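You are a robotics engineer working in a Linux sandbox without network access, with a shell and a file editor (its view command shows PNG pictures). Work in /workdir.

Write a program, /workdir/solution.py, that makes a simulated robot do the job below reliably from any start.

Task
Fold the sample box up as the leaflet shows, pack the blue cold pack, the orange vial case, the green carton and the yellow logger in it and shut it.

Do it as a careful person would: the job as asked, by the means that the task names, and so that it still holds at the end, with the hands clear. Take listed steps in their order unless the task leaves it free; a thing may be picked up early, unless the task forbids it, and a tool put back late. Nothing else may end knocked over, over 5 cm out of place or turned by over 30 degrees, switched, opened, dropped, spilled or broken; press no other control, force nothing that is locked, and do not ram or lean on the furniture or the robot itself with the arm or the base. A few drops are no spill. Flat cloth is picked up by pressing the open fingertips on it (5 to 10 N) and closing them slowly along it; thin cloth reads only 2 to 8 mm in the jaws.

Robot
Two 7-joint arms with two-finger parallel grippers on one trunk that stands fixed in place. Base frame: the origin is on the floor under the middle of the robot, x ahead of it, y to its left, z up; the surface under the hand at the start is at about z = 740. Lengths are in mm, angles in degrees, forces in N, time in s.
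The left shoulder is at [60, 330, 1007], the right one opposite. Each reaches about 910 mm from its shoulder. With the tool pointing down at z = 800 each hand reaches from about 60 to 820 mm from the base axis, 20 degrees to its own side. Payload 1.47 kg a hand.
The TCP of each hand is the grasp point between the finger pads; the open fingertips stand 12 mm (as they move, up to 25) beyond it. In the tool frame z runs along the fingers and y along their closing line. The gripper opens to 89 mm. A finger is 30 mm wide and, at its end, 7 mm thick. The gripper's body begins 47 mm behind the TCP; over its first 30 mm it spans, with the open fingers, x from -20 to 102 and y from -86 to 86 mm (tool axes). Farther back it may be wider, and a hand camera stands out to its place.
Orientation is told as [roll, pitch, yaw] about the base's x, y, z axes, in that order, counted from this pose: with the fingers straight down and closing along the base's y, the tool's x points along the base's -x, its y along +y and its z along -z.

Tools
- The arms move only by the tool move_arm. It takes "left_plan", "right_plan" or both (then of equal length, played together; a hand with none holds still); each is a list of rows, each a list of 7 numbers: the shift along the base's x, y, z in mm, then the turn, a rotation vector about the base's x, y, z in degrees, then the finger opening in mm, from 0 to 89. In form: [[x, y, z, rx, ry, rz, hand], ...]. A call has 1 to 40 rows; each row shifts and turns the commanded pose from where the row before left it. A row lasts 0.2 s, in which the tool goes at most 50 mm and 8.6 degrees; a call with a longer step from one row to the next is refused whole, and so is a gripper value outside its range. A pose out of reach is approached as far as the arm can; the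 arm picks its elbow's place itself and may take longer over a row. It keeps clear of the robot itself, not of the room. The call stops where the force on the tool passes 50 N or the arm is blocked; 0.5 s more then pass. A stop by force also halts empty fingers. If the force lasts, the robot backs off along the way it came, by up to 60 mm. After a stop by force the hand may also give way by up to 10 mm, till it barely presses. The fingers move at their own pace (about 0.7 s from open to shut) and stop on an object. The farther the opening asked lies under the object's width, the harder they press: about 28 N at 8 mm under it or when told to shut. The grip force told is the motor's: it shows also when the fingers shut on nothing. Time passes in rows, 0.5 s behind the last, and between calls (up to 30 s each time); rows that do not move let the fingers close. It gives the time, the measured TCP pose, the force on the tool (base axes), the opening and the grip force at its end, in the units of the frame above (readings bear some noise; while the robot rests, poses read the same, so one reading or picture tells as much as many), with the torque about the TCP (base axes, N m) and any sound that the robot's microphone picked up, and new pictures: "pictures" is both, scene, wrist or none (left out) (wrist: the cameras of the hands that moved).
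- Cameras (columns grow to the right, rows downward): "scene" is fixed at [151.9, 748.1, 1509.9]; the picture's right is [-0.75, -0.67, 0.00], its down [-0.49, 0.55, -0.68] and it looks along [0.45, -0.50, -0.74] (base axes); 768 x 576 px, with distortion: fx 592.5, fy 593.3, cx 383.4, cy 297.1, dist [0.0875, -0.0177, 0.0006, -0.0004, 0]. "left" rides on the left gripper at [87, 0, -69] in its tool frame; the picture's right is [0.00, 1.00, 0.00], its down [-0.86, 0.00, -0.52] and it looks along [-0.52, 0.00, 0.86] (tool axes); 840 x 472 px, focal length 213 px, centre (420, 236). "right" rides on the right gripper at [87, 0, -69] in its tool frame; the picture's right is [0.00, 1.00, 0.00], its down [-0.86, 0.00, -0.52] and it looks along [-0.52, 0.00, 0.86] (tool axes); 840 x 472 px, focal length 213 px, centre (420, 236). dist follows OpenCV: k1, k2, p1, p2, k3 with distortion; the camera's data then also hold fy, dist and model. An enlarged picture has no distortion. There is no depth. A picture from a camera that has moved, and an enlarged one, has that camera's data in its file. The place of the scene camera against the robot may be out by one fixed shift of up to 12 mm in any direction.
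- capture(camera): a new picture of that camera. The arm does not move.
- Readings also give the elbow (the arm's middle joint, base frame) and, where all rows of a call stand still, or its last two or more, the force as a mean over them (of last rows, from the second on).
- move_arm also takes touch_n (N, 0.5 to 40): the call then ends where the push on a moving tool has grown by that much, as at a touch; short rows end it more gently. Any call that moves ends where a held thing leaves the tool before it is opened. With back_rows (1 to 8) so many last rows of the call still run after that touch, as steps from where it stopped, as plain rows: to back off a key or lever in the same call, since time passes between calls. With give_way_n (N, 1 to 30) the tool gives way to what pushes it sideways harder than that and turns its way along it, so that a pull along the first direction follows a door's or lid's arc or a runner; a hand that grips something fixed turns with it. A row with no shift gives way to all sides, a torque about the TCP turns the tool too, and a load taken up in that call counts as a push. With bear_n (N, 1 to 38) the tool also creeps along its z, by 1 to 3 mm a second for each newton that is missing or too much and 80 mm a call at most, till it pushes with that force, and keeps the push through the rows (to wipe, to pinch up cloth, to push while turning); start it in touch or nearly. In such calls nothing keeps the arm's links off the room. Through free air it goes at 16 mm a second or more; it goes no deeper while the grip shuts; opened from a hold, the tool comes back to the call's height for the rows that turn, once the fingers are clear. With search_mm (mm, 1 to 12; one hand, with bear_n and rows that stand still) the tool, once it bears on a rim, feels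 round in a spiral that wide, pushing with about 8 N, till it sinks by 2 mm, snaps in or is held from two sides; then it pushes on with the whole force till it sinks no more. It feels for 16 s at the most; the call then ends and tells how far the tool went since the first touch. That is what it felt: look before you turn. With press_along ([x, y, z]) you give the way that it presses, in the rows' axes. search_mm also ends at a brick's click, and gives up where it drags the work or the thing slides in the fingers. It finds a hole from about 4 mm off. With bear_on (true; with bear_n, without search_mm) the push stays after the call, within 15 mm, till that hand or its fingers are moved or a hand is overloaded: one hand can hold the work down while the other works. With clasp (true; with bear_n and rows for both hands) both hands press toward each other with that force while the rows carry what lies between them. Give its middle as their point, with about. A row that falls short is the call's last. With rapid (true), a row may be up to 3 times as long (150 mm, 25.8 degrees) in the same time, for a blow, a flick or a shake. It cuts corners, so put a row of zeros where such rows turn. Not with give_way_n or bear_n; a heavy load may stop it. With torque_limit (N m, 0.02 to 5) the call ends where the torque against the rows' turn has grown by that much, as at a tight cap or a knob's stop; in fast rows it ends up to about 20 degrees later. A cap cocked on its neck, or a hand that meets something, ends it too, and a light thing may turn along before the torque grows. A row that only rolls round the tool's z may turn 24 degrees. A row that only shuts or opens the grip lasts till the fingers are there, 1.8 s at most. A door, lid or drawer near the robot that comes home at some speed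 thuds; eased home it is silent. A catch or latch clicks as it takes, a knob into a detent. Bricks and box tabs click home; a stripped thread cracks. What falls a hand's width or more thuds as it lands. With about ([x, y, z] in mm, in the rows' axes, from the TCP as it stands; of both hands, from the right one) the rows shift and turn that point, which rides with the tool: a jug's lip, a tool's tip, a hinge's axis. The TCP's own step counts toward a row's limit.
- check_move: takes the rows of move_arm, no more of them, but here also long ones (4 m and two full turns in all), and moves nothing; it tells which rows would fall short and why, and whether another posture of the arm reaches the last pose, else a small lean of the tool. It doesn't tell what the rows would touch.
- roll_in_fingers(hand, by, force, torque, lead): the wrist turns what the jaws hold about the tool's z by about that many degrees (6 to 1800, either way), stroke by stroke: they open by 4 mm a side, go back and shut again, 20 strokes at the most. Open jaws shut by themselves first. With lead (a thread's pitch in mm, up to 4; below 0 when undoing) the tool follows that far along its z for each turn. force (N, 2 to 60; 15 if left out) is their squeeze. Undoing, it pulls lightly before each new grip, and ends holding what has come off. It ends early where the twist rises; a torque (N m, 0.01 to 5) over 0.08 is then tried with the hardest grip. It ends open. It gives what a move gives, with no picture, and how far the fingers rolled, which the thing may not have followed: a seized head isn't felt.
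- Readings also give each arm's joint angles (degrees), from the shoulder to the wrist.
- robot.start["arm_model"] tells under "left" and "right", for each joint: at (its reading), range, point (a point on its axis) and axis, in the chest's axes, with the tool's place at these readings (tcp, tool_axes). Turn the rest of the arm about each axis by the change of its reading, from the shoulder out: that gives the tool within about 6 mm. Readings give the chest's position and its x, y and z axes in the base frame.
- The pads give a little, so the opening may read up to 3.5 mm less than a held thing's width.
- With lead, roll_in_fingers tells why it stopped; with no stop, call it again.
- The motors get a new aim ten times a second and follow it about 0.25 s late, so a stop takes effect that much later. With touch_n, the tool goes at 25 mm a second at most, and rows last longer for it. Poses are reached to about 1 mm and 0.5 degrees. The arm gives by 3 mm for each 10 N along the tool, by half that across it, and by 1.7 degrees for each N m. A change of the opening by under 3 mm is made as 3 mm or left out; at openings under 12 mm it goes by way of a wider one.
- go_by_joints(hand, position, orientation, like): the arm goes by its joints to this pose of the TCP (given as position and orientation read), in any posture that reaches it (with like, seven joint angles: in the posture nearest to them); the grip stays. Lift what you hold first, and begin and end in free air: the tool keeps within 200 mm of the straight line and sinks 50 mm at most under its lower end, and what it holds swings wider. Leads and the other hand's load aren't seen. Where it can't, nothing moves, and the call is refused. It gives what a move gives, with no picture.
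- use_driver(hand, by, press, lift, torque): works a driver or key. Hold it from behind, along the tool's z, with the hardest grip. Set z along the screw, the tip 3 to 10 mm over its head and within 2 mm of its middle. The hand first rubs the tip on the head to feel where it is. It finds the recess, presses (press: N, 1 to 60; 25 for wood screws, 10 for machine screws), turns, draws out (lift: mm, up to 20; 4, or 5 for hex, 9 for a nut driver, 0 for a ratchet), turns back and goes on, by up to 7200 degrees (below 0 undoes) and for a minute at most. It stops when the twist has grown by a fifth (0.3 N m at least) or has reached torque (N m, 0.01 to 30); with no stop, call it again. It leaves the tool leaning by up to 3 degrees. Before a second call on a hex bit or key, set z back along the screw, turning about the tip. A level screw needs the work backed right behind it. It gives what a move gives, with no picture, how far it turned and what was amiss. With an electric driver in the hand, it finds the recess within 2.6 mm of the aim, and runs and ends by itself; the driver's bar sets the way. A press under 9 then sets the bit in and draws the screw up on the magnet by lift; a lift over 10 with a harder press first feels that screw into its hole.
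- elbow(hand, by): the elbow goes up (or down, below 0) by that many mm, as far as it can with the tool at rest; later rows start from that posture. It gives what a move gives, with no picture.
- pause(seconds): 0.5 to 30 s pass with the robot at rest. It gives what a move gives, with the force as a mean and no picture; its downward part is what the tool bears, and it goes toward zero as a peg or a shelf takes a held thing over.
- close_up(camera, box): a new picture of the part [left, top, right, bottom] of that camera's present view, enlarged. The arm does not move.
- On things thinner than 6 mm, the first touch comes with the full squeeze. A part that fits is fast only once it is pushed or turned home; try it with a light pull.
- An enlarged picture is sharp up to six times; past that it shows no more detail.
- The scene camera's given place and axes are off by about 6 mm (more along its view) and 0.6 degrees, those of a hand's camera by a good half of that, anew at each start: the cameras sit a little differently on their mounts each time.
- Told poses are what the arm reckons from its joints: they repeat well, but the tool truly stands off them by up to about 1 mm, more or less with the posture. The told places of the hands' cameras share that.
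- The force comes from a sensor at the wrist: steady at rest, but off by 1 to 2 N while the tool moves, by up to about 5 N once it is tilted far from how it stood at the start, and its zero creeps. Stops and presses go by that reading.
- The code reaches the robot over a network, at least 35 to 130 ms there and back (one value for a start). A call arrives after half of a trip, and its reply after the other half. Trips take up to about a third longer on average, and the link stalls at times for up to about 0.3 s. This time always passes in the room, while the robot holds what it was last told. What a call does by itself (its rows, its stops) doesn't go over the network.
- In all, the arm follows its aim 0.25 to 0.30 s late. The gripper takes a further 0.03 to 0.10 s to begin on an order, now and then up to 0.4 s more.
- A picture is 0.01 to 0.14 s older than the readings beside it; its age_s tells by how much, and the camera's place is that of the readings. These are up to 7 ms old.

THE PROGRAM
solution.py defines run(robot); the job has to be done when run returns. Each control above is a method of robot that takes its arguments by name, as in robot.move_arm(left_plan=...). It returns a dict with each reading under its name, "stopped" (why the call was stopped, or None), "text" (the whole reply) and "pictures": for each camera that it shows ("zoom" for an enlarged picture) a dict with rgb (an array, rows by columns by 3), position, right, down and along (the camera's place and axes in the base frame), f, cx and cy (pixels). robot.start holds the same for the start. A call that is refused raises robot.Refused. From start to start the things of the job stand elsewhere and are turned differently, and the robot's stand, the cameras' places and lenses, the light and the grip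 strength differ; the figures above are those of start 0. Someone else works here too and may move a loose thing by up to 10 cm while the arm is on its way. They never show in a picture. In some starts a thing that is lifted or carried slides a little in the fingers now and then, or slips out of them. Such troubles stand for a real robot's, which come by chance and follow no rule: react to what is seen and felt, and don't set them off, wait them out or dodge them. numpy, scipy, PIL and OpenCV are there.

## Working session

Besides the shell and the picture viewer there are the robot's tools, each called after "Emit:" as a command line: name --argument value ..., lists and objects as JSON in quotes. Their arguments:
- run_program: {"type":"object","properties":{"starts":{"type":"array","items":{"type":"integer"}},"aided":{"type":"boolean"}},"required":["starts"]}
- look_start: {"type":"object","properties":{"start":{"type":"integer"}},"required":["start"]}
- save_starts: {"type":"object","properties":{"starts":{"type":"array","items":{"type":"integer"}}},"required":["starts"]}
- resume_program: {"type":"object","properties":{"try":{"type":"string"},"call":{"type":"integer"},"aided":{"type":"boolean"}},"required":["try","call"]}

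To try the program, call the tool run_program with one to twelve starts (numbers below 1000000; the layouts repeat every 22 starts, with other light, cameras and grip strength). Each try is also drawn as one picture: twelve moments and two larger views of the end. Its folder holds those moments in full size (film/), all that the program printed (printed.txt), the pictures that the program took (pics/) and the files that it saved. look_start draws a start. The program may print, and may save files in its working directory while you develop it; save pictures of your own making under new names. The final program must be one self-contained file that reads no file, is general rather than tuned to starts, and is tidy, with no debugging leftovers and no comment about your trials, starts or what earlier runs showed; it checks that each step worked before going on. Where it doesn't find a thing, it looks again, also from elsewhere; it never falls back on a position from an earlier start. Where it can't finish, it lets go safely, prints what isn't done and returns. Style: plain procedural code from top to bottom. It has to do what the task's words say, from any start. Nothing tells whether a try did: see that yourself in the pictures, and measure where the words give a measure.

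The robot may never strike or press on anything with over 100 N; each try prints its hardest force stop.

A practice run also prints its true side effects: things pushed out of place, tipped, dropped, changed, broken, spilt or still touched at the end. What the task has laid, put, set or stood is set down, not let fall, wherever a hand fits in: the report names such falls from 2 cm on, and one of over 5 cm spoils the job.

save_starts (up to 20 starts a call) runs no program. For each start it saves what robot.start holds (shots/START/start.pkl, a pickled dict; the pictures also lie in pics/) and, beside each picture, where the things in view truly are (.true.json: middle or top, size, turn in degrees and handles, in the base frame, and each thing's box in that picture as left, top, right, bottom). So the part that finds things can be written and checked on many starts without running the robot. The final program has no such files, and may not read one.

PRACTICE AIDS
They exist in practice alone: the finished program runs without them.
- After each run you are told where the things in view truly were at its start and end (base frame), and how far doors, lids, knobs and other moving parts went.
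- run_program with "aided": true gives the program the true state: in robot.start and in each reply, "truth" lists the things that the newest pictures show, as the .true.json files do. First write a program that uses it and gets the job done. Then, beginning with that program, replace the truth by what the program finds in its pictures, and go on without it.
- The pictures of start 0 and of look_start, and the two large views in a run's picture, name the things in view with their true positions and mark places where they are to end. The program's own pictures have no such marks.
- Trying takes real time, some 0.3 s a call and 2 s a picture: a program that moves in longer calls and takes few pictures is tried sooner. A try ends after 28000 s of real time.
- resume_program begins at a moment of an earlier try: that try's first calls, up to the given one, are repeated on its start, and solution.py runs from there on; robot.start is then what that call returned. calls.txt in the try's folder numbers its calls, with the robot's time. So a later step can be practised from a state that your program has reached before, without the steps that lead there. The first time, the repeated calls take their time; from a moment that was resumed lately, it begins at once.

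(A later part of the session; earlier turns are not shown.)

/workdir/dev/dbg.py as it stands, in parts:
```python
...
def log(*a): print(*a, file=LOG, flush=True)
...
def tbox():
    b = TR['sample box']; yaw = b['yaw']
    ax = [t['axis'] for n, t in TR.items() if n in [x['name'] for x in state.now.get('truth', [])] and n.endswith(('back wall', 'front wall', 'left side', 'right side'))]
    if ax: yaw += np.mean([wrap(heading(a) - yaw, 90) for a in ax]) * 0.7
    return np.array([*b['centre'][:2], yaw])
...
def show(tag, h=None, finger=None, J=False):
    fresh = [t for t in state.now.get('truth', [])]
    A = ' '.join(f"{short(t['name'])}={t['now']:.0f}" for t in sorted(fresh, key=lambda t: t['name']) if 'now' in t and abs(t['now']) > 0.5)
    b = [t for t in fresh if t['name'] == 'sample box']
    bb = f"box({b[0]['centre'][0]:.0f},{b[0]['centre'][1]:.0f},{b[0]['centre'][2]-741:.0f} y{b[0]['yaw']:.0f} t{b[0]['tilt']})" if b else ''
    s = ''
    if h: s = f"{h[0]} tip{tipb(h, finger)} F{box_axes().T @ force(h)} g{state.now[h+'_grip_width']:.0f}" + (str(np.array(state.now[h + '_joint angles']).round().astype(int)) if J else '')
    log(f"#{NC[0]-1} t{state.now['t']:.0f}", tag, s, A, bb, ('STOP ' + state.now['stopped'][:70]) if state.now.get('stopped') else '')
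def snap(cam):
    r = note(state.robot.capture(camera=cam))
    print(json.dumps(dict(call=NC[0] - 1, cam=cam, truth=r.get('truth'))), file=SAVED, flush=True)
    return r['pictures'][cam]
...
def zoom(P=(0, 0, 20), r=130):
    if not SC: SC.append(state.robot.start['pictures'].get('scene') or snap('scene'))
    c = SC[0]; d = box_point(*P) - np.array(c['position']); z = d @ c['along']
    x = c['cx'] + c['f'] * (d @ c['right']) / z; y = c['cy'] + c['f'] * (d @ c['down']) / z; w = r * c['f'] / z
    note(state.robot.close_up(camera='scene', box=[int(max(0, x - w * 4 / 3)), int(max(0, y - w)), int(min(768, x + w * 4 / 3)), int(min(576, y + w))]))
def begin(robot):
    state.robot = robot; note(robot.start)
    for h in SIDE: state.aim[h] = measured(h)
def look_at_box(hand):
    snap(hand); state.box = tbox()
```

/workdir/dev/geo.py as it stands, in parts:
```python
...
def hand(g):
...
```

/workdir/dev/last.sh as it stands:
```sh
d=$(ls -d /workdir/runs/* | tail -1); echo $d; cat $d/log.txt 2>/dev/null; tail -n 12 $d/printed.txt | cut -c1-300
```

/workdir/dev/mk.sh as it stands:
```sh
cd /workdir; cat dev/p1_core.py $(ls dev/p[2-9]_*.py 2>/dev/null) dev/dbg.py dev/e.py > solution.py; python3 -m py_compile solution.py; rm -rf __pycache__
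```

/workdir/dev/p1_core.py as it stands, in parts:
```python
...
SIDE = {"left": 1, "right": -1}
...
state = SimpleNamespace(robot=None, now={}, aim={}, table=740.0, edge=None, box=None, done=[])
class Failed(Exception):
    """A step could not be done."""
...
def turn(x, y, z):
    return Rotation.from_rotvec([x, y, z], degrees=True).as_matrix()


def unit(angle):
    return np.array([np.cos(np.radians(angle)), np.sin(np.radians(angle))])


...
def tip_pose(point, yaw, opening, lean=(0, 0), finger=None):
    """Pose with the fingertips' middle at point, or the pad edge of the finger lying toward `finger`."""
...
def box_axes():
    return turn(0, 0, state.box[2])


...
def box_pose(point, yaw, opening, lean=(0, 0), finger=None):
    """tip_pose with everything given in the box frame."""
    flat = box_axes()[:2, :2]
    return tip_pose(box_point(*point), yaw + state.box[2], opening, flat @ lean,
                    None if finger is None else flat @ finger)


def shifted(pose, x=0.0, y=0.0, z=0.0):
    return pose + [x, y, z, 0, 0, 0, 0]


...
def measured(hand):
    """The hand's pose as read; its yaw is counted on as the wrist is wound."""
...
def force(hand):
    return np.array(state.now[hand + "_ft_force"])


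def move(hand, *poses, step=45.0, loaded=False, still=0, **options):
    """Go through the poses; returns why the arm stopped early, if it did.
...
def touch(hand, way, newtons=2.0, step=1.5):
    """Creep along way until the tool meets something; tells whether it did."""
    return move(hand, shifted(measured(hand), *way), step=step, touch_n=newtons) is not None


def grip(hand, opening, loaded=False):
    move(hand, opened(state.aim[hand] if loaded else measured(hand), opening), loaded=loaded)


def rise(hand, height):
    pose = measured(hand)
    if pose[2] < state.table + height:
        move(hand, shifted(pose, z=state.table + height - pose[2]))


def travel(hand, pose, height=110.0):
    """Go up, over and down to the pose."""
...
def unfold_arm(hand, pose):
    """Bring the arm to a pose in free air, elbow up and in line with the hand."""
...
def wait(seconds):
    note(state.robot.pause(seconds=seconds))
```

```bash
cd /workdir; sh dev/last.sh | grep -v '^truly' | cut -c1-200
```

```text
/workdir/runs/017_start2
#0 t0 start l tip[-120.3   80.8  247. ] F[0. 0. 0.] g89[  40  -11  -13  123   -3   68 -152]  box(575,99,0 y14 t0) 
#1 t6 unf l tip[ -4.5 208.1 239.4] F[-0.3  0.2  0.1] g89[ 13  -2  -9 116   0  67  94]  box(575,99,0 y14 t0) 
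#2 t11 unf r tip[-152.6 -218.5  250.4] F[-0.3 -0.3  0.3] g89[ 31  -4  -8 115  -1  69 114]  box(575,99,0 y14 t0) 
#5 t19 hold r tip[  3.6 -50.    9.6] F[-7.9 -3.7 25.5] g52[26 46  3 87 32 45 82]  box(576,100,0 y14 t0) 
#10 t27 edge l tip[-162.    23.8   -1.6] F[-0.   0.3 -0.2] g89  box(577,100,0 y14 t0) STOP stopped in row 3 (left hand): the force on the tool changed by as much
#11 t29 pre l tip[-158.1   23.8   -2. ] F[-0.8 -0.9  0.8] g89  box(577,100,0 y14 t0) 
#12 t31 top l tip[-141.7   24.5   34.3] F[ 0.2  0.3 -0.2] g89  box(577,100,0 y14 t0) 
#13 t33 rel l tip[-174.2   24.4   34.7] F[-0.  -0.1  0.2] g89  box(577,100,0 y14 t0) 
#18 t40 edge l tip[-158.8   25.3   -1.2] F[-0.1  0.  -0.1] g89  box(577,100,0 y14 t0) STOP stopped in row 5 (left hand): the force on the tool changed by as much
#19 t41 pre l tip[-158.7   25.3   -1.2] F[-6.9  2.2  4.4] g89  box(577,100,0 y14 t0) 
#20 t43 top l tip[-137.7   24.8   34.9] F[-0.   0.4  0. ] g89  box(577,100,0 y14 t0) 
#21 t45 rel l tip[-170.6   24.7   35. ] F[0.1 0.2 0.1] g89  box(577,100,0 y14 t0) 
#26 t51 edge l tip[-161.8   24.9   -1.5] F[0.1 0.2 0.2] g89  box(577,100,0 y14 t0) STOP stopped in row 2 (left hand): the force on the tool changed by as much
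#27 t52 pre l tip[-158.5   24.6   -0.8] F[-2.7  0.   2.3] g89  box(577,100,0 y14 t0) 
#28 t55 top l tip[-141.2   25.4   34.8] F[-0.2 -0.   0. ] g89  box(577,100,0 y14 t0) 
#29 t57 rel l tip[-173.7   25.2   34.5] F[ 0.3 -0.1  0. ] g89  box(577,100,0 y14 t0) 
#31 t64 over l tip[-78.3  24.7  31.7] F[0.  0.2 0.2] g30  box(577,101,0 y14 t0) 
#35 t88 side done l tip[-91.3  24.6 126.8] F[ 0.1  0.2 -0.1] g40  box(578,101,0 y14 t0) 
#41 t96 pinch l tip[-103.1   24.8   26.9] F[0.  0.2 0.1] g0  box(577,100,1 y14 t0) 
#42 t99 carried l tip[-103.6   24.4   28. ] F[-0.1  0.2 -0.3] g0[ 19   1   1 150   0  30 111]  box(577,100,1 y14 t0) 
#45 t102 placed   box(577,100,1 y14 t0) 
#48 t109 hold r tip[  2.8 -51.2   9.6] F[-8.4 -2.7 24.2] g52[26 46  4 87 31 45 82]  box(578,101,0 y14 t0) 
#53 t116 edge l tip[154.3  25.7   0.3] F[1.5 0.1 0.6] g89  box(578,101,0 y14 t0) STOP stopped in row 8 (left hand): the force on the tool changed by as much
#54 t118 pre l tip[153.9  26.7   1.7] F[ 6.3 -0.3  0.1] g89 Rside=2 box(578,101,0 y14 t0) 
#55 t120 top l tip[133.8  25.7  36.6] F[-0.1  0.  -0.1] g88 Rside=2 box(577,102,0 y14 t0) 
#56 t122 rel l tip[165.9  26.   36.5] F[-0.2 -0.   0. ] g88 Rside=2 box(577,102,0 y14 t0) 
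#61 t129 edge l tip[157.6  24.7   0.4] F[-1.  -0.4  1.4] g89 Rside=2 box(577,102,0 y14 t0) STOP stopped in row 6 (left hand): the force on the tool changed by as much
#62 t130 pre l tip[154.8  25.5   0.3] F[ 2.6 -0.7  0.8] g89 Rside=2 box(578,102,0 y14 t0) 
#63 t133 top l tip[137.3  25.2  36. ] F[-0.6 -0.  -0.3] g88 Rside=3 box(577,102,0 y14 t0) 
#64 t135 rel l tip[169.   25.   36.2] F[-0.1  0.2 -0.1] g88 Rside=3 box(578,102,0 y14 t0) 
#69 t142 edge l tip[153.8  25.5   0.3] F[ 1.6 -0.   0.7] g89 Rside=3 box(578,102,0 y14 t0) STOP stopped in row 9 (left hand): the force on the tool changed by as much
#70 t143 pre l tip[153.6  25.6   2.3] F[ 6.2 -0.8  0. ] g89 Rside=5 box(578,102,0 y14 t0) 
#71 t146 top l tip[136.4  27.2  37.2] F[ 4.8  0.6 -0.1] g89 Rside=48 box(577,102,0 y15 t0) 
#72 t148 rel l tip[165.3  25.4  36.5] F[-0.3  0.3 -0.1] g88 Rside=21 box(577,102,0 y15 t0) 
#74 t156 over l tip[81.  24.3 34.9] F[ 2.2 -0.2  3.3] g30 Rside=122 box(577,103,0 y15 t0) 
#78 t180 side done l tip[ 91.8  21.7 127.9] F[-0.1 -0.2  0.5] g40 Rside=73 box(577,103,0 y15 t0) 
#80 t187 ear l tip[83.3 46.  15.7] F[-0.4  0.4  0.3] g0 Rbear=158 Rside=66 box(577,103,0 y15 t0) 
#83 t198 ear done l tip[ 72.2 103.   83.9] F[ 0.2 -0.1 -0.7] g0[  6  24   0 108  20  45  97] Rbear=94 Rside=66 box(578,103,0 y15 t0) 
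#85 t205 ear l tip[-82.4  48.2  13.4] F[ 0.4 -0.  -0.2] g0 Rbear=94 Rside=66 box(578,103,0 y15 t0) 
#88 t215 ear done l tip[-72.4 104.1  83.5] F[-0.2  0.3  0.2] g0[ 14   2   0 139  24  34 101] Rside=66 box(578,103,0 y15 t0) 
#94 t224 hold l tip[  1.7 109.9   9.1] F[-7.7  3.4 24.9] g52[  6  23   1 126  50  31  69] Rbear=94 box(578,103,0 y15 t0) 
#96 t227 ear r tip[ 103.1 -116.3   82.5] F[ 0.3  0.6 -0.1] g0 Rbear=94 Rside=66 box(578,103,0 y15 t0) 
#99 t238 ear done r tip[  93.1 -173.3  152.9] F[-0.2 -0.3 -0.1] g0[19 62 -5 32 21 85 90] Rbear=94 Rside=66 box(578,103,0 y15 t0) 
#101 t246 ear r tip[-82.5 -47.3  13. ] F[ 0.2 -0.1  0.1] g0 Rbear=94 box(578,103,0 y15 t0) 
#104 t256 ear done r tip[ -73.1 -103.6   82.1] F[0.5 0.3 0. ] g0[ 33  24  -5 107  23  47  88] Rbear=94 box(578,103,0 y15 t0) 
```

```bash
cd /workdir; cat > dev/p3_steps.py <<'EOF'
# ---------------------------------------------------------------- folding

ACROSS, ALONG = np.array([1.0, 0.0]), np.array([0.0, 1.0])
CAMERA_OUT = {"left": 270, "right": -270}


def hold(hand, v):
    """Press the card on the table with both fingertips, leaning away from the other hand."""
    travel(hand, box_pose((0, v, 22), CAMERA_OUT[hand], 50, lean=25 * SIDE[hand] * ALONG), height=130)
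    if not touch(hand, (0, 0, -24), 4):
        raise Failed("the card was not felt under the holding hand")
    unloaded = force(hand)
    press = dict(bear_n=25, bear_on=True, press_along=[0, 0, -1])
    move(hand, still=5, **press)
    drag = (force(hand) - unloaded)[:2]
    move(hand, shifted(state.aim[hand], *(0.5 * drag)), loaded=True, step=2, still=3, **press)


def flap(name, crease, inward, length, yaw, neck=0.0):
    """A panel to fold; a neck is a strip between two creases that fold alike."""
    return SimpleNamespace(name=name, crease=np.array(crease, float), inward=np.array(inward, float),
                           length=length, yaw=yaw, neck=neck)


def flap_pose(part, out, z, opening, tilt):
    """Pose with the working pad's edge `out` mm outside the crease and z above the table."""
    return box_pose((*(part.crease - out * part.inward), z), part.yaw, opening, -tilt * part.inward, -part.inward)


def flap_contact(part, angle):
    """Where the pad's edge stands (out, z) to hold the flap at that angle."""
    cos, sin = unit(angle)
    out, z = part.neck * unit(angle / 2)
    below = np.interp(angle, [45, 90], [10, 14])
    if angle <= 90:
        return out + part.length * cos + 1.5 * sin - 1.5, max(1.0, z + part.length * sin - below)
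    radius = part.length - below
    return out + radius * cos + 1.5 * sin, z + 1.5 + radius * sin - 1.5 * cos


def pry(hand, part):
    """Lift a flat flap by the pad's friction on its edge, far enough for it to stay off the table."""
    length = part.neck + part.length
    for attempt in range(10):
        if attempt % 3 == 0:
            travel(hand, flap_pose(part, length + 7, 90, 89, 3), height=100)
            look_at_box(hand)
        inward = box_axes() @ [*part.inward, 0]
        move(hand, flap_pose(part, length + 8, 30, 89, 3), flap_pose(part, length + 8, 7, 89, 3))
        touch(hand, (0, 0, -12), 3)
        move(hand, shifted(measured(hand), z=0.3))
        if not touch(hand, 16 * inward, 4, step=1.2):
            continue
        start = measured(hand)
        show('edge', hand, -part.inward)
        arc = [shifted(start, *((length - (length - 4.5) * cos) * inward + [0, 0, (length - 4.5) * sin]))
               for cos, sin in map(unit, np.linspace(0, 45, 8))]
        move(hand, shifted(start, z=-2.5), shifted(arc[0], z=-2.5), *arc[1:], still=4)
        show('top', hand, -part.inward)
        pushing = force(hand)
        move(hand, shifted(state.aim[hand], *(-28 * inward)), loaded=True, step=14, still=4)
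        if (force(hand) - pushing) @ inward > 1.2:
            return
    raise Failed("the %s would not come off the table" % part.name)


def fold_over(hand, part, angle, seconds, press=0.0):
    """Push a flap that stands off the table over to the angle and keep it there, so that the crease sets."""
    angles = np.linspace(10, angle, int(angle / 6))
    way = [flap_pose(part, *flap_contact(part, a), 60 if a < 70 else 30, 5) for a in angles]
    outside = part.neck + part.length + 8
    move(hand, flap_pose(part, outside, 30, 60, 5), flap_pose(part, outside, 1.5, 60, 5),
         *way, shifted(way[-1], z=-press), still=2)
    show('over', hand, -part.inward)
    wait(seconds)
    back = [pose for pose, a in zip(way, angles) if a >= 0.5 * angle][::-2]
    move(hand, *back, shifted(back[-1], z=60), loaded=True)


def raise_side(sign):
    part = flap("side wall", (101.5 * sign, 25), -sign * ACROSS, 52.8, 270)
    pry("left", part)
    fold_over("left", part, 146, 20)
    look_at_box("left")
    show('side done', 'left')


def carry_box(hand, *places):
    """Slide the box, held by a wall, through the places (x, y, yaw)."""
    start, was = measured(hand), state.box
    way = []
    for place in places:
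        for x, y, yaw in np.linspace(state.box, place, 2 + int(abs(place[2] - state.box[2]) / 4))[1:]:
            offset = turn(0, 0, yaw - was[2])[:2, :2] @ (start[:2] - was[:2])
            way.append(np.array([*(offset + [x, y]), start[2] + 1.5, start[3] + yaw - was[2], 0, 0, 0]))
        state.box = np.array(place, float)
    if move(hand, *way, step=20):
        raise Failed("the box met something while it was slid")


def fold_ear(hand, sign, gap=20.0, seconds=3):
    """Sweep an ear round its crease with the inner finger, then squeeze it toward its wall.

    The left hand does the back ears and the right hand the front ears.
    """
    end = SIDE[hand]

    def pose(u, v, opening, z=14.0):
        return box_pose((sign * u, end * v, z), CAMERA_OUT[hand], opening, 15 * end * ALONG, -sign * ACROSS)

    way = []
    for fold in np.linspace(0, 120, 11):
        cos, sin = unit(fold)
        u = 104 - 34 * sin + np.interp(fold, [0, 70, 110], [14, 7, -3])
        way.append(pose(u, 78 + 34 * cos + 15 * sin, max(20, 5 * np.ceil((126 - u) / 5))))
    squeeze = [pose(103 - opening, v, opening) for opening, v in ((32, 58), (gap + 4, 52), (gap, 50))]
    travel(hand, pose(140, 112, 20, 75), height=110)
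    move(hand, pose(140, 112, 20), *way, *squeeze, still=2)
    show('ear', hand, -sign * ACROSS)
    wait(seconds)
    clear = pose(70, 98, 60)
    move(hand, way[-1], way[-3], clear, shifted(clear, z=80), loaded=True)


def crease_inner_wall():
    part = flap("inner wall", (0, -134.5), ALONG, 49.5, -180, neck=7)
    pry("right", part)
    fold_over("right", part, 183, 20, press=3)


def roll_front_wall():
    """One finger raises the front wall and backs it, the other rolls the inner wall over and presses its tabs home."""
    part = flap("front wall", (0, -81.5), ALONG, 56.0, -180)
    move("right", flap_pose(part, 70, 70, 70, 5), flap_pose(part, 70, 1, 70, 5))
    way = []
    for angle in np.linspace(0, 90, 16):
        cos, sin = unit(angle)
        radius = np.interp(angle, [0, 45], [56, 53])
        z = max(1.0, radius * sin - np.interp(angle, [0, 45, 90], [0, 6, 15]))
        way.append(flap_pose(part, radius * cos + 1.5 * sin - 1, z, 70, np.interp(angle, [30, 80], [5, 35])))
    for k in (6, 11, 16):
        move("right", *way[k - 6 if k > 6 else 0:k], loaded=k > 6)
        snap('right'); show('raise', 'right', -ALONG)
    zoom((0, -80, 30), 100)
    for z, opening, tilt in ((38, 50, 35), (37, 45, 22), (36, 40, 10), (33, 36, 0), (24, 30, 0), (22, 22, 0), (22, 14, 0), (22, 0, 0)):
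        move("right", flap_pose(part, 1.0 if opening else -3.5, z, opening, tilt), loaded=True, step=4)
        show('roll', 'right', -ALONG)
    zoom((0, -80, 30), 100)

EOF
cat > dev/e.py <<'EOF'
def run(robot):
    begin(robot); state.box = tbox()
    unfold_arm('left', tip_pose([520, 300, 980], 270, 89))
    unfold_arm('right', tip_pose([480, -150, 980], -270, 50))
    hold('right', -50); show('hold', 'right', J=True)
    raise_side(-1)
    rise('right', 130); travel('right', shifted(measured('right'), y=-150))
    look_at_box('left')
    travel('left', box_pose((-105, 25, 60), 270, 40)); move('left', box_pose((-103, 25, 28), 270, 40)); grip('left', 0); show('pinch', 'left')
    carry_box('left', (state.box[0], 180, state.box[2]), (510, 180, 0)); show('carried', 'left', J=True)
    grip('left', 30); rise('left', 150); look_at_box('left'); show('placed')
    hold('right', -50); show('hold', 'right', J=True)
    raise_side(1)
    for s in (1, -1):
        fold_ear('left', s); look_at_box('left'); show('ear done', 'left')
    zoom()
    rise('right', 130); travel('right', shifted(measured('right'), y=-80))
    hold('left', 110); show('hold', 'left', J=True)
    for s in (1, -1):
        fold_ear('right', s); look_at_box('right'); show('ear done', 'right', J=True)
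    zoom()
    crease_inner_wall(); look_at_box('right'); show('creased'); zoom()
    roll_front_wall()
EOF
sh dev/mk.sh
```

```text
(no output)
```

Emit:
run_program --starts '[2]' --aided true

```text
start 2: the program crashed; ended at 142 s after 74 calls; force stops 0; side effects: sendout is still touched; picture: runs/018_start2/film.png
truly, at the start (base frame, mm): sample box middle [575.0, 99.0, 741.0], turned 14.0 degrees; blue cold pack middle [610.0, -240.0, 750.0], turned -127.0 degrees; sample box inside top [575.0, 101.0, 743.0], turned 14.0 degrees; orange vial case middle [466.0, -117.0, 751.0], turned 153.0 degrees; green carton middle [722.0, -162.0, 751.0], turned -172.0 degrees; yellow logger middle [777.0, -251.0, 749.0], turned -8.0 degrees; sample box left back ear middle [425.0, 173.0, 741.0], turned to 0.0 degrees (shut 90.0, open 0.0); sample box left side middle [451.0, 69.0, 741.0], turned to 0.0 degrees (shut 90.0, open 0.0); sample box back wall middle [550.0, 204.0, 741.0], turned to -0.0 degrees (shut 90.0, open 0.0); sample box left lid wing middle [410.0, 280.0, 741.0], turned to 0.0 degrees (shut 90.0, open 0.0); sample box lid middle [525.0, 304.0, 741.0], turned to -0.0 degrees (shut 90.0, open 0.0); sample box left front ear middle [477.0, -36.0, 741.0], turned to -0.0 degrees (shut 90.0, open 0.0); sample box front wall middle [601.0, -6.0, 741.0], turned to -0.0 degrees (shut 90.0, open 0.0); sample box wall top middle [609.0, -35.0, 741.0], turned to -0.0 degrees (shut 90.0, open 0.0); sample box right back ear middle [674.0, 234.0, 741.0], turned to 0.0 degrees (shut 90.0, open 0.0); sample box lid flap middle [501.0, 400.0, 741.0], turned to 0.0 degrees (shut 90.0, open 0.0)
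truly, at the end (base frame, mm): sample box middle [577.0, 100.0, 741.0], turned 14.0 degrees; blue cold pack middle [610.0, -240.0, 750.0], turned -127.0 degrees; sample box inside top [577.0, 102.0, 743.0], turned 14.0 degrees; orange vial case middle [466.0, -117.0, 751.0], turned 153.0 degrees; green carton middle [722.0, -162.0, 751.0], turned -172.0 degrees; yellow logger middle [777.0, -251.0, 749.0], turned -8.0 degrees; sample box left side middle [453.0, 69.0, 742.0], turned to 0.0 degrees (shut 90.0, open 0.0); sample box front wall middle [603.0, -5.0, 741.0], turned to 0.0 degrees (shut 90.0, open 0.0); sample box wall top middle [611.0, -34.0, 741.0], turned to -0.0 degrees (shut 90.0, open 0.0); sample box left back ear middle [427.0, 173.0, 742.0], turned to 0.0 degrees (shut 90.0, open 0.0); sample box inner wall middle [618.0, -62.0, 741.0], turned to -0.0 degrees (shut 90.0, open 0.0); sample box left front ear middle [479.0, -35.0, 742.0], turned to 0.0 degrees (shut 90.0, open 0.0); sample box right front ear middle [727.0, 27.0, 742.0], turned to 0.0 degrees (shut 90.0, open 0.0); sample box right side middle [701.0, 131.0, 742.0], turned to 0.0 degrees (shut 90.0, open 0.0); sample box back wall middle [551.0, 205.0, 741.0], turned to 0.0 degrees (shut 90.0, open 0.0); sample box left lid wing middle [411.0, 280.0, 742.0], turned to 0.0 degrees (shut 90.0, open 0.0)
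truly, parts that move: sample box left back ear turns from 90 (shut) to 0 (open) degrees: 0 at the start, 0 to 0 on the way, 0 at the end; sample box left side turns from 90 (shut) to 0 (open) degrees: 0 at the start, 0 to 0 on the way, 0 at the end; sample box back wall turns from 90 (shut) to 0 (open) degrees: -0 at the start, -0 to -0 on the way, 0 at the end; sample box left lid wing turns from 90 (shut) to 0 (open) degrees: 0 at the start, 0 to 0 on the way, 0 at the end; sample box lid turns from 90 (shut) to 0 (open) degrees: -0 at the start, -0 to -0 on the way, -0 at the end; sample box left front ear turns from 90 (shut) to 0 (open) degrees: -0 at the start, -0 to -0 on the way, 0 at the end; sample box front wall turns from 90 (shut) to 0 (open) degrees: -0 at the start, -0 to -0 on the way, 0 at the end; sample box wall top turns from 90 (shut) to 0 (open) degrees: -0 at the start, -0 to -0 on the way, -0 at the end
Traceback (most recent call last):
  File "solution.py", line 371, in run
    raise_side(-1)
    ~~~~~~~~~~^^^^
  File "solution.py", line 248, in raise_side
    pry("left", part)
    ~~~^^^^^^^^^^^^^^
  File "solution.py", line 230, in pry
    raise Failed("the %s would not come off the table" % part.name)
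<run_path>.Failed: the side wall would not come off the table
```

```bash
cd /workdir; cat > dev/last.sh <<'EOF'
d=$(ls -d /workdir/runs/* | tail -1); echo $d; sed -e 's/STOP stopped in row [0-9]* ([a-z]* hand): the force on the tool changed.*/TOUCH/' -e 's/  */ /g' $d/log.txt 2>/dev/null | cut -c1-220; grep -v '^truly' $d/printed.txt | tail -n 6 | cut -c1-300
EOF
sh dev/last.sh
```

```text
/workdir/runs/018_start2
#6 t21 hold r tip[ 2.2 -49.3 9.6] F[-3.6 -0.9 24.5] g52[26 45 3 88 33 44 81] box(576,100,0 y14 t0) 
#12 t31 edge l tip[-158.1 24.8 -2. ] F[0.1 0.5 0.2] g89 box(576,100,0 y14 t0) TOUCH
#13 t35 top l tip[-139. 25. 32.] F[-0.2 -0. 0.2] g89 box(576,100,0 y14 t0) 
#18 t43 edge l tip[-157.9 24.8 -1.9] F[ 0.2 -0. -0.2] g89 box(576,100,0 y14 t0) TOUCH
#19 t46 top l tip[-139. 24.9 31.5] F[-0.1 0.3 0.1] g89 box(576,100,0 y14 t0) 
#24 t54 edge l tip[-157.7 24.7 -1. ] F[-0. 0.2 0.8] g89 box(576,100,0 y14 t0) TOUCH
#25 t57 top l tip[-139. 25.4 32.7] F[-0. 0.2 0. ] g89 box(576,100,0 y14 t0) 
#32 t67 edge l tip[-158.7 24.6 -1.6] F[-0.1 0.2 0. ] g89 box(577,100,0 y14 t0) TOUCH
#33 t70 top l tip[-140.3 25. 32.1] F[-0. -0.1 0.1] g89 box(577,100,0 y14 t0) 
#38 t78 edge l tip[-158.8 25. -1.6] F[-0. 0.2 0.1] g89 box(577,100,0 y14 t0) TOUCH
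#39 t81 top l tip[-139.8 25.1 32.6] F[-0.5 0.3 0.2] g89 box(577,100,0 y14 t0) 
#44 t89 edge l tip[-158.8 25.6 -1.4] F[-0.2 0.1 -0.1] g89 box(577,100,0 y14 t0) TOUCH
#45 t92 top l tip[-139.5 25.7 32.1] F[-0. 0.3 -0.3] g89 box(577,100,0 y14 t0) 
#52 t102 edge l tip[-158.7 25. -1.7] F[-0.1 0.1 -0.1] g89 box(577,100,0 y14 t0) TOUCH
#53 t105 top l tip[-140.4 24.5 32. ] F[-0.4 -0.3 -0.1] g89 box(577,100,0 y14 t0) 
#58 t113 edge l tip[-158.4 25.3 -0.8] F[-0. -0.1 0. ] g89 box(577,100,0 y14 t0) TOUCH
#59 t116 top l tip[-140.2 25.1 32.3] F[-0.2 -0.1 -0.3] g89 box(577,100,0 y14 t0) 
#64 t124 edge l tip[-159.3 25.2 -1.3] F[-0. -0.1 0.4] g89 box(577,100,0 y14 t0) TOUCH
#65 t127 top l tip[-140.3 25.1 32.7] F[-0.2 0.1 -0.3] g89 box(577,100,0 y14 t0) 
#72 t136 edge l tip[-158.7 24.8 -1.1] F[-0.1 0.1 0.1] g89 box(577,100,0 y14 t0) TOUCH
#73 t140 top l tip[-139.8 24.9 32.2] F[-0.2 0.1 -0.1] g89 box(577,100,0 y14 t0) 
  File "solution.py", line 248, in raise_side
    pry("left", part)
    ~~~^^^^^^^^^^^^^^
  File "solution.py", line 230, in pry
    raise Failed("the %s would not come off the table" % part.name)
<run_path>.Failed: the side wall would not come off the table
```

```bash
cd /workdir; python3 - <<'EOF'
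s=open('dev/p3_steps.py').read()
s=s.replace("""        move(hand, shifted(measured(hand), z=0.3))
        if not touch""","""        level = flap_pose(part, 0, 0.5 + 0.5 * (attempt % 3), 89, 3)[2]
        move(hand, shifted(measured(hand), z=max(0.2, level - measured(hand)[2])))
        if not touch""")
open('dev/p3_steps.py','w').write(s)
EOF
sh dev/mk.sh
```

```text
(no output)
```

Emit:
run_program --starts '[2]' --aided true

```text
start 2: the program crashed; ended at 145 s after 74 calls; force stops 0; side effects: sendout is still touched; picture: runs/019_start2/film.png
truly, at the start (base frame, mm): sample box middle [575.0, 99.0, 741.0], turned 14.0 degrees; blue cold pack middle [610.0, -240.0, 750.0], turned -127.0 degrees; sample box inside top [575.0, 101.0, 743.0], turned 14.0 degrees; orange vial case middle [466.0, -117.0, 751.0], turned 153.0 degrees; green carton middle [722.0, -162.0, 751.0], turned -172.0 degrees; yellow logger middle [777.0, -251.0, 749.0], turned -8.0 degrees; sample box left back ear middle [425.0, 173.0, 741.0], turned to 0.0 degrees (shut 90.0, open 0.0); sample box left side middle [451.0, 69.0, 741.0], turned to 0.0 degrees (shut 90.0, open 0.0); sample box back wall middle [550.0, 204.0, 741.0], turned to -0.0 degrees (shut 90.0, open 0.0); sample box left lid wing middle [410.0, 280.0, 741.0], turned to 0.0 degrees (shut 90.0, open 0.0); sample box lid middle [525.0, 304.0, 741.0], turned to -0.0 degrees (shut 90.0, open 0.0); sample box left front ear middle [477.0, -36.0, 741.0], turned to -0.0 degrees (shut 90.0, open 0.0); sample box front wall middle [601.0, -6.0, 741.0], turned to -0.0 degrees (shut 90.0, open 0.0); sample box wall top middle [609.0, -35.0, 741.0], turned to -0.0 degrees (shut 90.0, open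 0.0); sample box right back ear middle [674.0, 234.0, 741.0], turned to 0.0 degrees (shut 90.0, open 0.0); sample box lid flap middle [501.0, 400.0, 741.0], turned to 0.0 degrees (shut 90.0, open 0.0)
truly, at the end (base frame, mm): sample box middle [580.0, 101.0, 741.0], turned 13.0 degrees; blue cold pack middle [610.0, -240.0, 750.0], turned -127.0 degrees; sample box inside top [580.0, 103.0, 743.0], turned 13.0 degrees; orange vial case middle [466.0, -117.0, 751.0], turned 153.0 degrees; green carton middle [722.0, -162.0, 751.0], turned -172.0 degrees; yellow logger middle [777.0, -251.0, 749.0], turned -8.0 degrees; sample box left side middle [455.0, 72.0, 742.0], turned to 0.6 degrees (shut 90.0, open 0.0); sample box front wall middle [605.0, -4.0, 742.0], turned to 0.0 degrees (shut 90.0, open 0.0); sample box wall top middle [612.0, -33.0, 742.0], turned to -0.0 degrees (shut 90.0, open 0.0); sample box left back ear middle [431.0, 176.0, 742.0], turned to 0.0 degrees (shut 90.0, open 0.0); sample box inner wall middle [618.0, -62.0, 742.0], turned to -0.0 degrees (shut 90.0, open 0.0); sample box left front ear middle [480.0, -33.0, 742.0], turned to 0.0 degrees (shut 90.0, open 0.0); sample box right front ear middle [729.0, 26.0, 742.0], turned to 0.0 degrees (shut 90.0, open 0.0); sample box right side middle [705.0, 130.0, 742.0], turned to 0.0 degrees (shut 90.0, open 0.0); sample box back wall middle [555.0, 206.0, 741.0], turned to 0.0 degrees (shut 90.0, open 0.0); sample box left lid wing middle [417.0, 283.0, 742.0], turned to 0.0 degrees (shut 90.0, open 0.0)
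truly, parts that move: sample box left back ear turns from 90 (shut) to 0 (open) degrees: 0 at the start, 0 to 0 on the way, 0 at the end; sample box left side turns from 90 (shut) to 0 (open) degrees: 0 at the start, 0 to 0.6 on the way, 0.6 at the end; sample box back wall turns from 90 (shut) to 0 (open) degrees: -0 at the start, -0 to -0 on the way, 0 at the end; sample box left lid wing turns from 90 (shut) to 0 (open) degrees: 0 at the start, 0 to 0 on the way, 0 at the end; sample box lid turns from 90 (shut) to 0 (open) degrees: -0 at the start, -0 to -0 on the way, -0 at the end; sample box left front ear turns from 90 (shut) to 0 (open) degrees: -0 at the start, -0 to -0 on the way, 0 at the end; sample box front wall turns from 90 (shut) to 0 (open) degrees: -0 at the start, -0 to -0 on the way, 0 at the end; sample box wall top turns from 90 (shut) to 0 (open) degrees: -0 at the start, -0 to -0 on the way, -0 at the end
Traceback (most recent call last):
  File "solution.py", line 372, in run
    raise_side(-1)
    ~~~~~~~~~~^^^^
  File "solution.py", line 249, in raise_side
    pry("left", part)
    ~~~^^^^^^^^^^^^^^
  File "solution.py", line 231, in pry
    raise Failed("the %s would not come off the table" % part.name)
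<run_path>.Failed: the side wall would not come off the table
```

```bash
cd /workdir; sh dev/last.sh
```

```text
/workdir/runs/019_start2
#6 t20 hold r tip[ 2.1 -49.8 9.5] F[-3.5 -1.2 24.3] g52[21 46 10 88 26 43 85] box(576,100,0 y14 t0) 
#12 t28 edge l tip[-156.6 25.7 0.3] F[-0.1 0.2 0. ] g89 box(576,100,0 y14 t0) TOUCH
#13 t32 top l tip[-137. 25.2 34.2] F[ 0. 0. -0.1] g89 box(577,100,0 y14 t0) 
#18 t41 edge l tip[-153.1 25.3 0.7] F[-0.1 0.3 -0.2] g89 box(577,100,0 y14 t0) TOUCH
#19 t44 top l tip[-134.1 25.9 34.5] F[0. 0.1 0.1] g89 box(578,100,0 y14 t0) 
#24 t53 edge l tip[-150.5 25.4 2.7] F[ 0.4 -0.4 1.8] g89 box(578,100,0 y14 t0) TOUCH
#25 t56 top l tip[-131.3 25.3 35.5] F[-0.1 0.3 0.1] g89 box(578,100,0 y14 t0) 
#32 t66 edge l tip[-153.9 25.5 0.9] F[-0.2 0. 0.1] g89 box(578,100,0 y14 t0) TOUCH
#33 t70 top l tip[-134.7 26.3 34.9] F[-0.2 0.1 0. ] g89 box(579,101,0 y13 t0) 
#38 t79 edge l tip[-152.7 24.3 0.9] F[-0.1 0. 0.1] g89 box(579,101,0 y13 t0) TOUCH
#39 t82 top l tip[-134. 24.7 34.7] F[-0.1 0.1 0. ] g89 box(580,101,0 y13 t0) 
#44 t91 edge l tip[-151.9 24.6 0.9] F[-0.6 0.2 0.4] g89 box(580,101,0 y13 t0) TOUCH
#45 t94 top l tip[-132.9 25. 34.9] F[-0.3 0.1 -0.3] g89 box(580,101,0 y13 t0) 
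#52 t104 edge l tip[-156.9 25.6 0.5] F[-0.2 -0.3 -0.5] g89 box(580,101,0 y13 t0) TOUCH
#53 t107 top l tip[-138.1 24.8 33.7] F[-0.4 -0.1 -0.2] g89 box(580,101,0 y13 t0) 
#58 t115 edge l tip[-153.9 24.7 2.4] F[0.5 0.6 1.7] g89 box(580,101,0 y13 t0) TOUCH
#59 t118 top l tip[-135.2 25. 34.9] F[-0.2 0. -0.6] g89 box(580,101,0 y13 t0) 
#64 t127 edge l tip[-152. 24.8 2.8] F[0.3 0.4 1.8] g89 box(580,101,0 y13 t0) TOUCH
#65 t130 top l tip[-133.2 25.3 35.6] F[-0.3 -0.2 -0.1] g89 box(580,101,0 y13 t0) 
#72 t140 edge l tip[-156.7 25.7 0.5] F[-0.1 0. -0.3] g89 box(580,101,0 y13 t0) TOUCH
#73 t143 top l tip[-138. 25.2 34. ] F[-0.1 0.4 -0.2] g89 Lside=1 box(580,101,0 y13 t0) 
  File "solution.py", line 249, in raise_side
    pry("left", part)
    ~~~^^^^^^^^^^^^^^
  File "solution.py", line 231, in pry
    raise Failed("the %s would not come off the table" % part.name)
<run_path>.Failed: the side wall would not come off the table
```

```bash
cd /workdir; sed -n 1,14p runs/019_start2/calls.txt | cut -c1-150; cat > dev/e.py <<'EOF'
def run(robot):
    begin(robot); look_at_box('left')
    for sign, lean, tilt in ((-1, 0, 3), (-1, 20, 3), (1, 20, 3)):
        look_at_box('left')
        part = flap("side wall", (101.5 * sign, 25), -sign * ACROSS, 52.8, 270)
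        fp = lambda out, z: box_pose((*(part.crease - out * part.inward), z + 15.5 * np.sin(np.radians(lean))), 270, 89, -tilt * part.inward + [0, lean], -part.inward)
        inward = box_axes() @ [*part.inward, 0]
        travel('left', fp(57, 60), 90); look_at_box('left'); move('left', fp(57, 5))
        touch('left', (0, 0, -9), 3); show(f'down {sign} {lean}', 'left', -part.inward)
        move('left', fp(57, 0.3)); 
        move('left', fp(48, 0.3), step=3, still=2); show('pre', 'left', -part.inward)
        for a in (4, 8, 12, 16, 20, 26, 34):
            c, s = unit(a)
            move('left', fp(48 * c, 0.3 + 48 * s), loaded=True, still=2); show(f' a{a}', 'left', -part.inward)
        move('left', fp(75, 40), loaded=True); rise('left', 90)
EOF
sh dev/mk.sh
```

```text
1 5.6 s go_by_joints
2 11.3 s go_by_joints
3 13.7 s move_arm
4 16.4 s move_arm
5 18.0 s move_arm
6 19.6 s move_arm
7 21.4 s move_arm
8 21.6 s capture
9 22.8 s move_arm
10 25.2 s move_arm
11 26.0 s move_arm
12 28.4 s move_arm
13 31.6 s move_arm
14 33.4 s move_arm
```

Emit:
resume_program --try "019_start2" --call 8 --aided true

```text
start 2: the program ran to its end; ended at 77 s after 49 calls; force stops 0; side effects: sendout is still touched; picture: runs/020_start2/film.png
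truly, at the start (base frame, mm): sample box middle [575.0, 99.0, 741.0], turned 14.0 degrees; blue cold pack middle [610.0, -240.0, 750.0], turned -127.0 degrees; sample box inside top [575.0, 101.0, 743.0], turned 14.0 degrees; orange vial case middle [466.0, -117.0, 751.0], turned 153.0 degrees; green carton middle [722.0, -162.0, 751.0], turned -172.0 degrees; yellow logger middle [777.0, -251.0, 749.0], turned -8.0 degrees; sample box left back ear middle [425.0, 173.0, 741.0], turned to 0.0 degrees (shut 90.0, open 0.0); sample box left side middle [451.0, 69.0, 741.0], turned to 0.0 degrees (shut 90.0, open 0.0); sample box back wall middle [550.0, 204.0, 741.0], turned to -0.0 degrees (shut 90.0, open 0.0); sample box left lid wing middle [410.0, 280.0, 741.0], turned to 0.0 degrees (shut 90.0, open 0.0); sample box lid middle [525.0, 304.0, 741.0], turned to -0.0 degrees (shut 90.0, open 0.0); sample box left front ear middle [477.0, -36.0, 741.0], turned to -0.0 degrees (shut 90.0, open 0.0); sample box front wall middle [601.0, -6.0, 741.0], turned to -0.0 degrees (shut 90.0, open 0.0); sample box wall top middle [609.0, -35.0, 741.0], turned to -0.0 degrees (shut 90.0, open 0.0); sample box right back ear middle [674.0, 234.0, 741.0], turned to 0.0 degrees (shut 90.0, open 0.0); sample box lid flap middle [501.0, 400.0, 741.0], turned to 0.0 degrees (shut 90.0, open 0.0)
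truly, at the end (base frame, mm): sample box middle [577.0, 101.0, 741.0], turned 14.0 degrees; blue cold pack middle [610.0, -240.0, 750.0], turned -127.0 degrees; sample box inside top [576.0, 102.0, 743.0], turned 14.0 degrees; orange vial case middle [466.0, -117.0, 751.0], turned 153.0 degrees; green carton middle [722.0, -162.0, 751.0], turned -172.0 degrees; yellow logger middle [777.0, -251.0, 749.0], turned -8.0 degrees; sample box front wall middle [603.0, -4.0, 742.0], turned to 0.0 degrees (shut 90.0, open 0.0); sample box wall top middle [611.0, -33.0, 742.0], turned to -0.0 degrees (shut 90.0, open 0.0); sample box right side middle [701.0, 132.0, 743.0], turned to 3.0 degrees (shut 90.0, open 0.0); sample box inner wall middle [618.0, -62.0, 742.0], turned to -0.0 degrees (shut 90.0, open 0.0); sample box right back ear middle [674.0, 236.0, 743.0], turned to 0.0 degrees (shut 90.0, open 0.0); sample box left front ear middle [479.0, -35.0, 742.0], turned to 0.0 degrees (shut 90.0, open 0.0); sample box right front ear middle [727.0, 28.0, 743.0], turned to 0.0 degrees (shut 90.0, open 0.0); sample box left side middle [453.0, 69.0, 742.0], turned to 0.0 degrees (shut 90.0, open 0.0); sample box back wall middle [550.0, 206.0, 741.0], turned to 0.0 degrees (shut 90.0, open 0.0); sample box right lid wing middle [638.0, 338.0, 742.0], turned to 0.0 degrees (shut 90.0, open 0.0)
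truly, parts that move: sample box left back ear turns from 90 (shut) to 0 (open) degrees: 0 at the start, 0 to 0 on the way, 0 at the end; sample box left side turns from 90 (shut) to 0 (open) degrees: 0 at the start, 0 to 8.7 on the way, 0 at the end; sample box back wall turns from 90 (shut) to 0 (open) degrees: -0 at the start, -0 to -0 on the way, 0 at the end; sample box left lid wing turns from 90 (shut) to 0 (open) degrees: 0 at the start, 0 to 0 on the way, 0 at the end; sample box lid turns from 90 (shut) to 0 (open) degrees: -0 at the start, -0 to -0 on the way, -0 at the end; sample box left front ear turns from 90 (shut) to 0 (open) degrees: -0 at the start, -0 to -0 on the way, 0 at the end; sample box front wall turns from 90 (shut) to 0 (open) degrees: -0 at the start, -0 to -0 on the way, 0 at the end; sample box wall top turns from 90 (shut) to 0 (open) degrees: -0 at the start, -0 to -0 on the way, -0 at the end
```

```bash
cd /workdir; sh dev/last.sh
```

```text
/workdir/runs/020_start2
#6 t26 down -1 0 l tip[-158.6 24.8 -1.7] F[-0. -0.1 0. ] g89 box(576,100,0 y14 t0) TOUCH
#8 t28 pre l tip[-153.2 25.3 0.4] F[-6.2 1.7 2. ] g89 box(576,100,0 y14 t0) 
#9 t30 a4 l tip[-152.6 25.5 2.5] F[-5.7 1.1 -0.4] g89 Lside=2 box(577,100,0 y14 t0) 
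#10 t31 a8 l tip[-152.4 25.5 5.3] F[-5.4 0.9 -1.1] g89 Lside=5 box(577,100,0 y14 t0) 
#11 t32 a12 l tip[-152. 25.6 8.3] F[-5. 0.7 -1.9] g89 Lside=9 box(577,100,0 y14 t0) 
#12 t33 a16 l tip[-147.6 24.8 13.5] F[ 0.1 0.1 -0.1] g89 box(577,100,0 y14 t0) 
#13 t34 a20 l tip[-146.8 24.3 17. ] F[-0.2 -0.3 -0.2] g89 box(577,100,0 y14 t0) 
#14 t36 a26 l tip[-144.3 25.1 21.9] F[ 0. 0. -0.2] g89 box(577,100,0 y14 t0) 
#15 t37 a34 l tip[-141.3 25.1 27.6] F[-0.2 -0. -0.3] g89 box(577,100,0 y14 t0) 
#22 t44 down -1 20 l tip[-159.1 24.6 2.9] F[-0.2 0.6 0.3] g89 box(577,100,0 y14 t0) TOUCH
#24 t47 pre l tip[-153.2 24.8 5.8] F[-5.5 0. 0.1] g89 box(577,100,0 y14 t0) 
#25 t48 a4 l tip[-152.6 25.3 8.7] F[-5.1 0.2 -0.7] g89 Lside=3 box(578,100,0 y14 t0) 
#26 t49 a8 l tip[-152.3 25.4 10.8] F[-5.5 1.6 -1. ] g89 Lside=6 box(578,100,0 y14 t0) 
#27 t50 a12 l tip[-151.7 25.1 13.8] F[-4.8 1.5 -1.5] g89 Lside=9 box(578,100,0 y14 t0) 
#28 t52 a16 l tip[-147.3 24.7 19.7] F[0. 0. 0.] g89 box(578,100,0 y14 t0) 
#29 t53 a20 l tip[-146.2 24.4 22.8] F[0. 0.1 0. ] g89 box(578,100,0 y14 t0) 
#30 t54 a26 l tip[-144.9 25.2 27.5] F[ 0.1 0.4 -0.1] g89 box(578,100,0 y14 t0) 
#31 t55 a34 l tip[-140.7 25. 33. ] F[0.2 0. 0.1] g89 box(578,100,0 y14 t0) 
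#38 t63 down 1 20 l tip[158.6 24.8 5.6] F[-0.4 0.1 0.7] g89 box(578,100,0 y14 t0) TOUCH
#40 t66 pre l tip[153.3 26.5 6.6] F[ 7.5 -0.3 -0.2] g89 Rside=1 box(577,101,0 y14 t0) 
#41 t67 a4 l tip[153.1 26.8 9.4] F[ 7.3 0.1 -0.8] g89 Rside=4 box(577,101,0 y14 t0) 
#42 t68 a8 l tip[152.5 27.3 12.5] F[ 7.7 0.3 -1.2] g89 Rside=8 box(577,101,0 y14 t0) 
#43 t70 a12 l tip[152. 27.3 15.5] F[ 7.8 0.1 -1.1] g89 Rside=11 box(577,101,0 y14 t0) 
#44 t71 a16 l tip[151.1 27.4 17.7] F[ 7.8 0.6 -2.7] g89 Rside=14 box(577,101,0 y14 t0) 
#45 t72 a20 l tip[149.9 27.6 21.4] F[ 7.4 0.4 -1.7] g89 Rside=18 box(577,101,0 y14 t0) 
#46 t73 a26 l tip[143.9 25.4 25.4] F[0. 0.2 0. ] g89 Rside=3 box(577,101,0 y14 t0) 
#47 t74 a34 l tip[141.4 25.9 31.7] F[-0. 0.4 0. ] g89 Rside=3 box(577,101,0 y14 t0) 
```

```bash
cd /workdir
python3 - <<'EOF'
s=open('dev/p3_steps.py').read()
a=s.index('def hold('); b=s.index('def flap(')
s=s[:a]+'''def hold(hand, v):
    """Press the card on the table with both fingertips, leaning away from the other hand."""
    travel(hand, box_pose((0, v, 22), CAMERA_OUT[hand], 50, lean=25 * SIDE[hand] * ALONG), height=130)
    if not touch(hand, (0, 0, -24), 4):
        raise Failed("the card was not felt under the holding hand")
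    state.unloaded = force(hand)
    move(hand, still=5, **PRESS)


def brace(hand, push):
    """Let the holding hand lean against a coming sideways push (base axes, N)."""
    missing = push[:2] - (force(hand) - state.unloaded)[:2]
    move(hand, shifted(state.aim[hand], *(-0.7 * missing)), loaded=True, step=2.5, still=2, **PRESS)


'''+s[b:]
s=s.replace('''CAMERA_OUT = {"left": 270, "right": -270}
''','''CAMERA_OUT = {"left": 270, "right": -270}
OTHER = {"left": "right", "right": "left"}
PRESS = dict(bear_n=34, bear_on=True, press_along=[0, 0, -1])
GIVE = 0.6  # mm that a fingertip yields sideways for each newton
''')
a=s.index('def pry('); b=s.index('def fold_over(')
s=s[:a]+'''def pry(hand, part):
    """Lift a flat flap by the pad's friction on its edge, far enough for it to stay off the table."""
    length = part.neck + part.length
    for attempt in range(6):
        squeeze = 12.0 + attempt
        inward = box_axes() @ [*part.inward, 0]
        brace(OTHER[hand], 5 * inward)
        travel(hand, flap_pose(part, length + 6, 90, 89, 3), height=100)
        look_at_box(hand)
        move(hand, flap_pose(part, length + 6, 6, 89, 3))
        touch(hand, (0, 0, -10), 3)
        low = max(measured(hand)[2], flap_pose(part, 0, 0.4 + 0.4 * (attempt % 3), 89, 3)[2])
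        way = [flap_pose(part, out, 0, 89, 3) for out in (length + 6, length, length - 5)]
        for pose, z in zip(way, (low, low, low - 1)):
            pose[2] = z
        free = force(hand)
        move(hand, *way, step=3, still=3)
        push = (free - force(hand)) @ inward
        show('edge', hand, -part.inward)
        if push < 2:
            continue
        start, radius = shifted(state.aim[hand], *(GIVE * (squeeze - push) * inward)), length - GIVE * squeeze
        arc = [shifted(start, *(radius * (1 - cos) * inward + [0, 0, (radius + 3) * sin]))
               for cos, sin in map(unit, np.linspace(0, 44, 9))]
        move(hand, arc[0], *arc, loaded=True, still=3)
        show('top', hand, -part.inward)
        push = (free - force(hand)) @ inward
        move(hand, shifted(state.aim[hand], *(-34 * inward)), loaded=True, step=12)
        if push > 2:
            return
    raise Failed("the %s would not come off the table" % part.name)


'''+s[b:]
open('dev/p3_steps.py','w').write(s)
EOF
cat > dev/e.py <<'EOF'
def run(robot):
    begin(robot); state.box = tbox()
    unfold_arm('left', tip_pose([520, 300, 980], 270, 89))
    unfold_arm('right', tip_pose([480, -150, 980], -270, 50))
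    hold('right', -50); show('hold', 'right', J=True)
    raise_side(-1)
    rise('right', 130); travel('right', shifted(measured('right'), y=-150))
    look_at_box('left')
    travel('left', box_pose((-105, 25, 60), 270, 40)); move('left', box_pose((-103, 25, 28), 270, 40)); grip('left', 0); show('pinch', 'left')
    carry_box('left', (state.box[0], 180, state.box[2]), (510, 180, 0)); show('carried', 'left', J=True)
    grip('left', 30); rise('left', 150); look_at_box('left'); show('placed')
    hold('right', -50); show('hold', 'right', J=True)
    raise_side(1)
    brace('right', np.zeros(3))
    for s in (1, -1):
        fold_ear('left', s); look_at_box('left'); show('ear done', 'left')
    zoom()
    rise('right', 130); travel('right', shifted(measured('right'), y=-80))
    hold('left', 110); brace('left', np.zeros(3)); show('hold', 'left', J=True)
    look_at_box('right')
    for s in (1, -1):
        fold_ear('right', s); look_at_box('right'); show('ear done', 'right', J=True)
    zoom()
    crease_inner_wall(); look_at_box('right'); show('creased'); zoom()
    roll_front_wall()
EOF
sh dev/mk.sh
```

```text
(no output)
```

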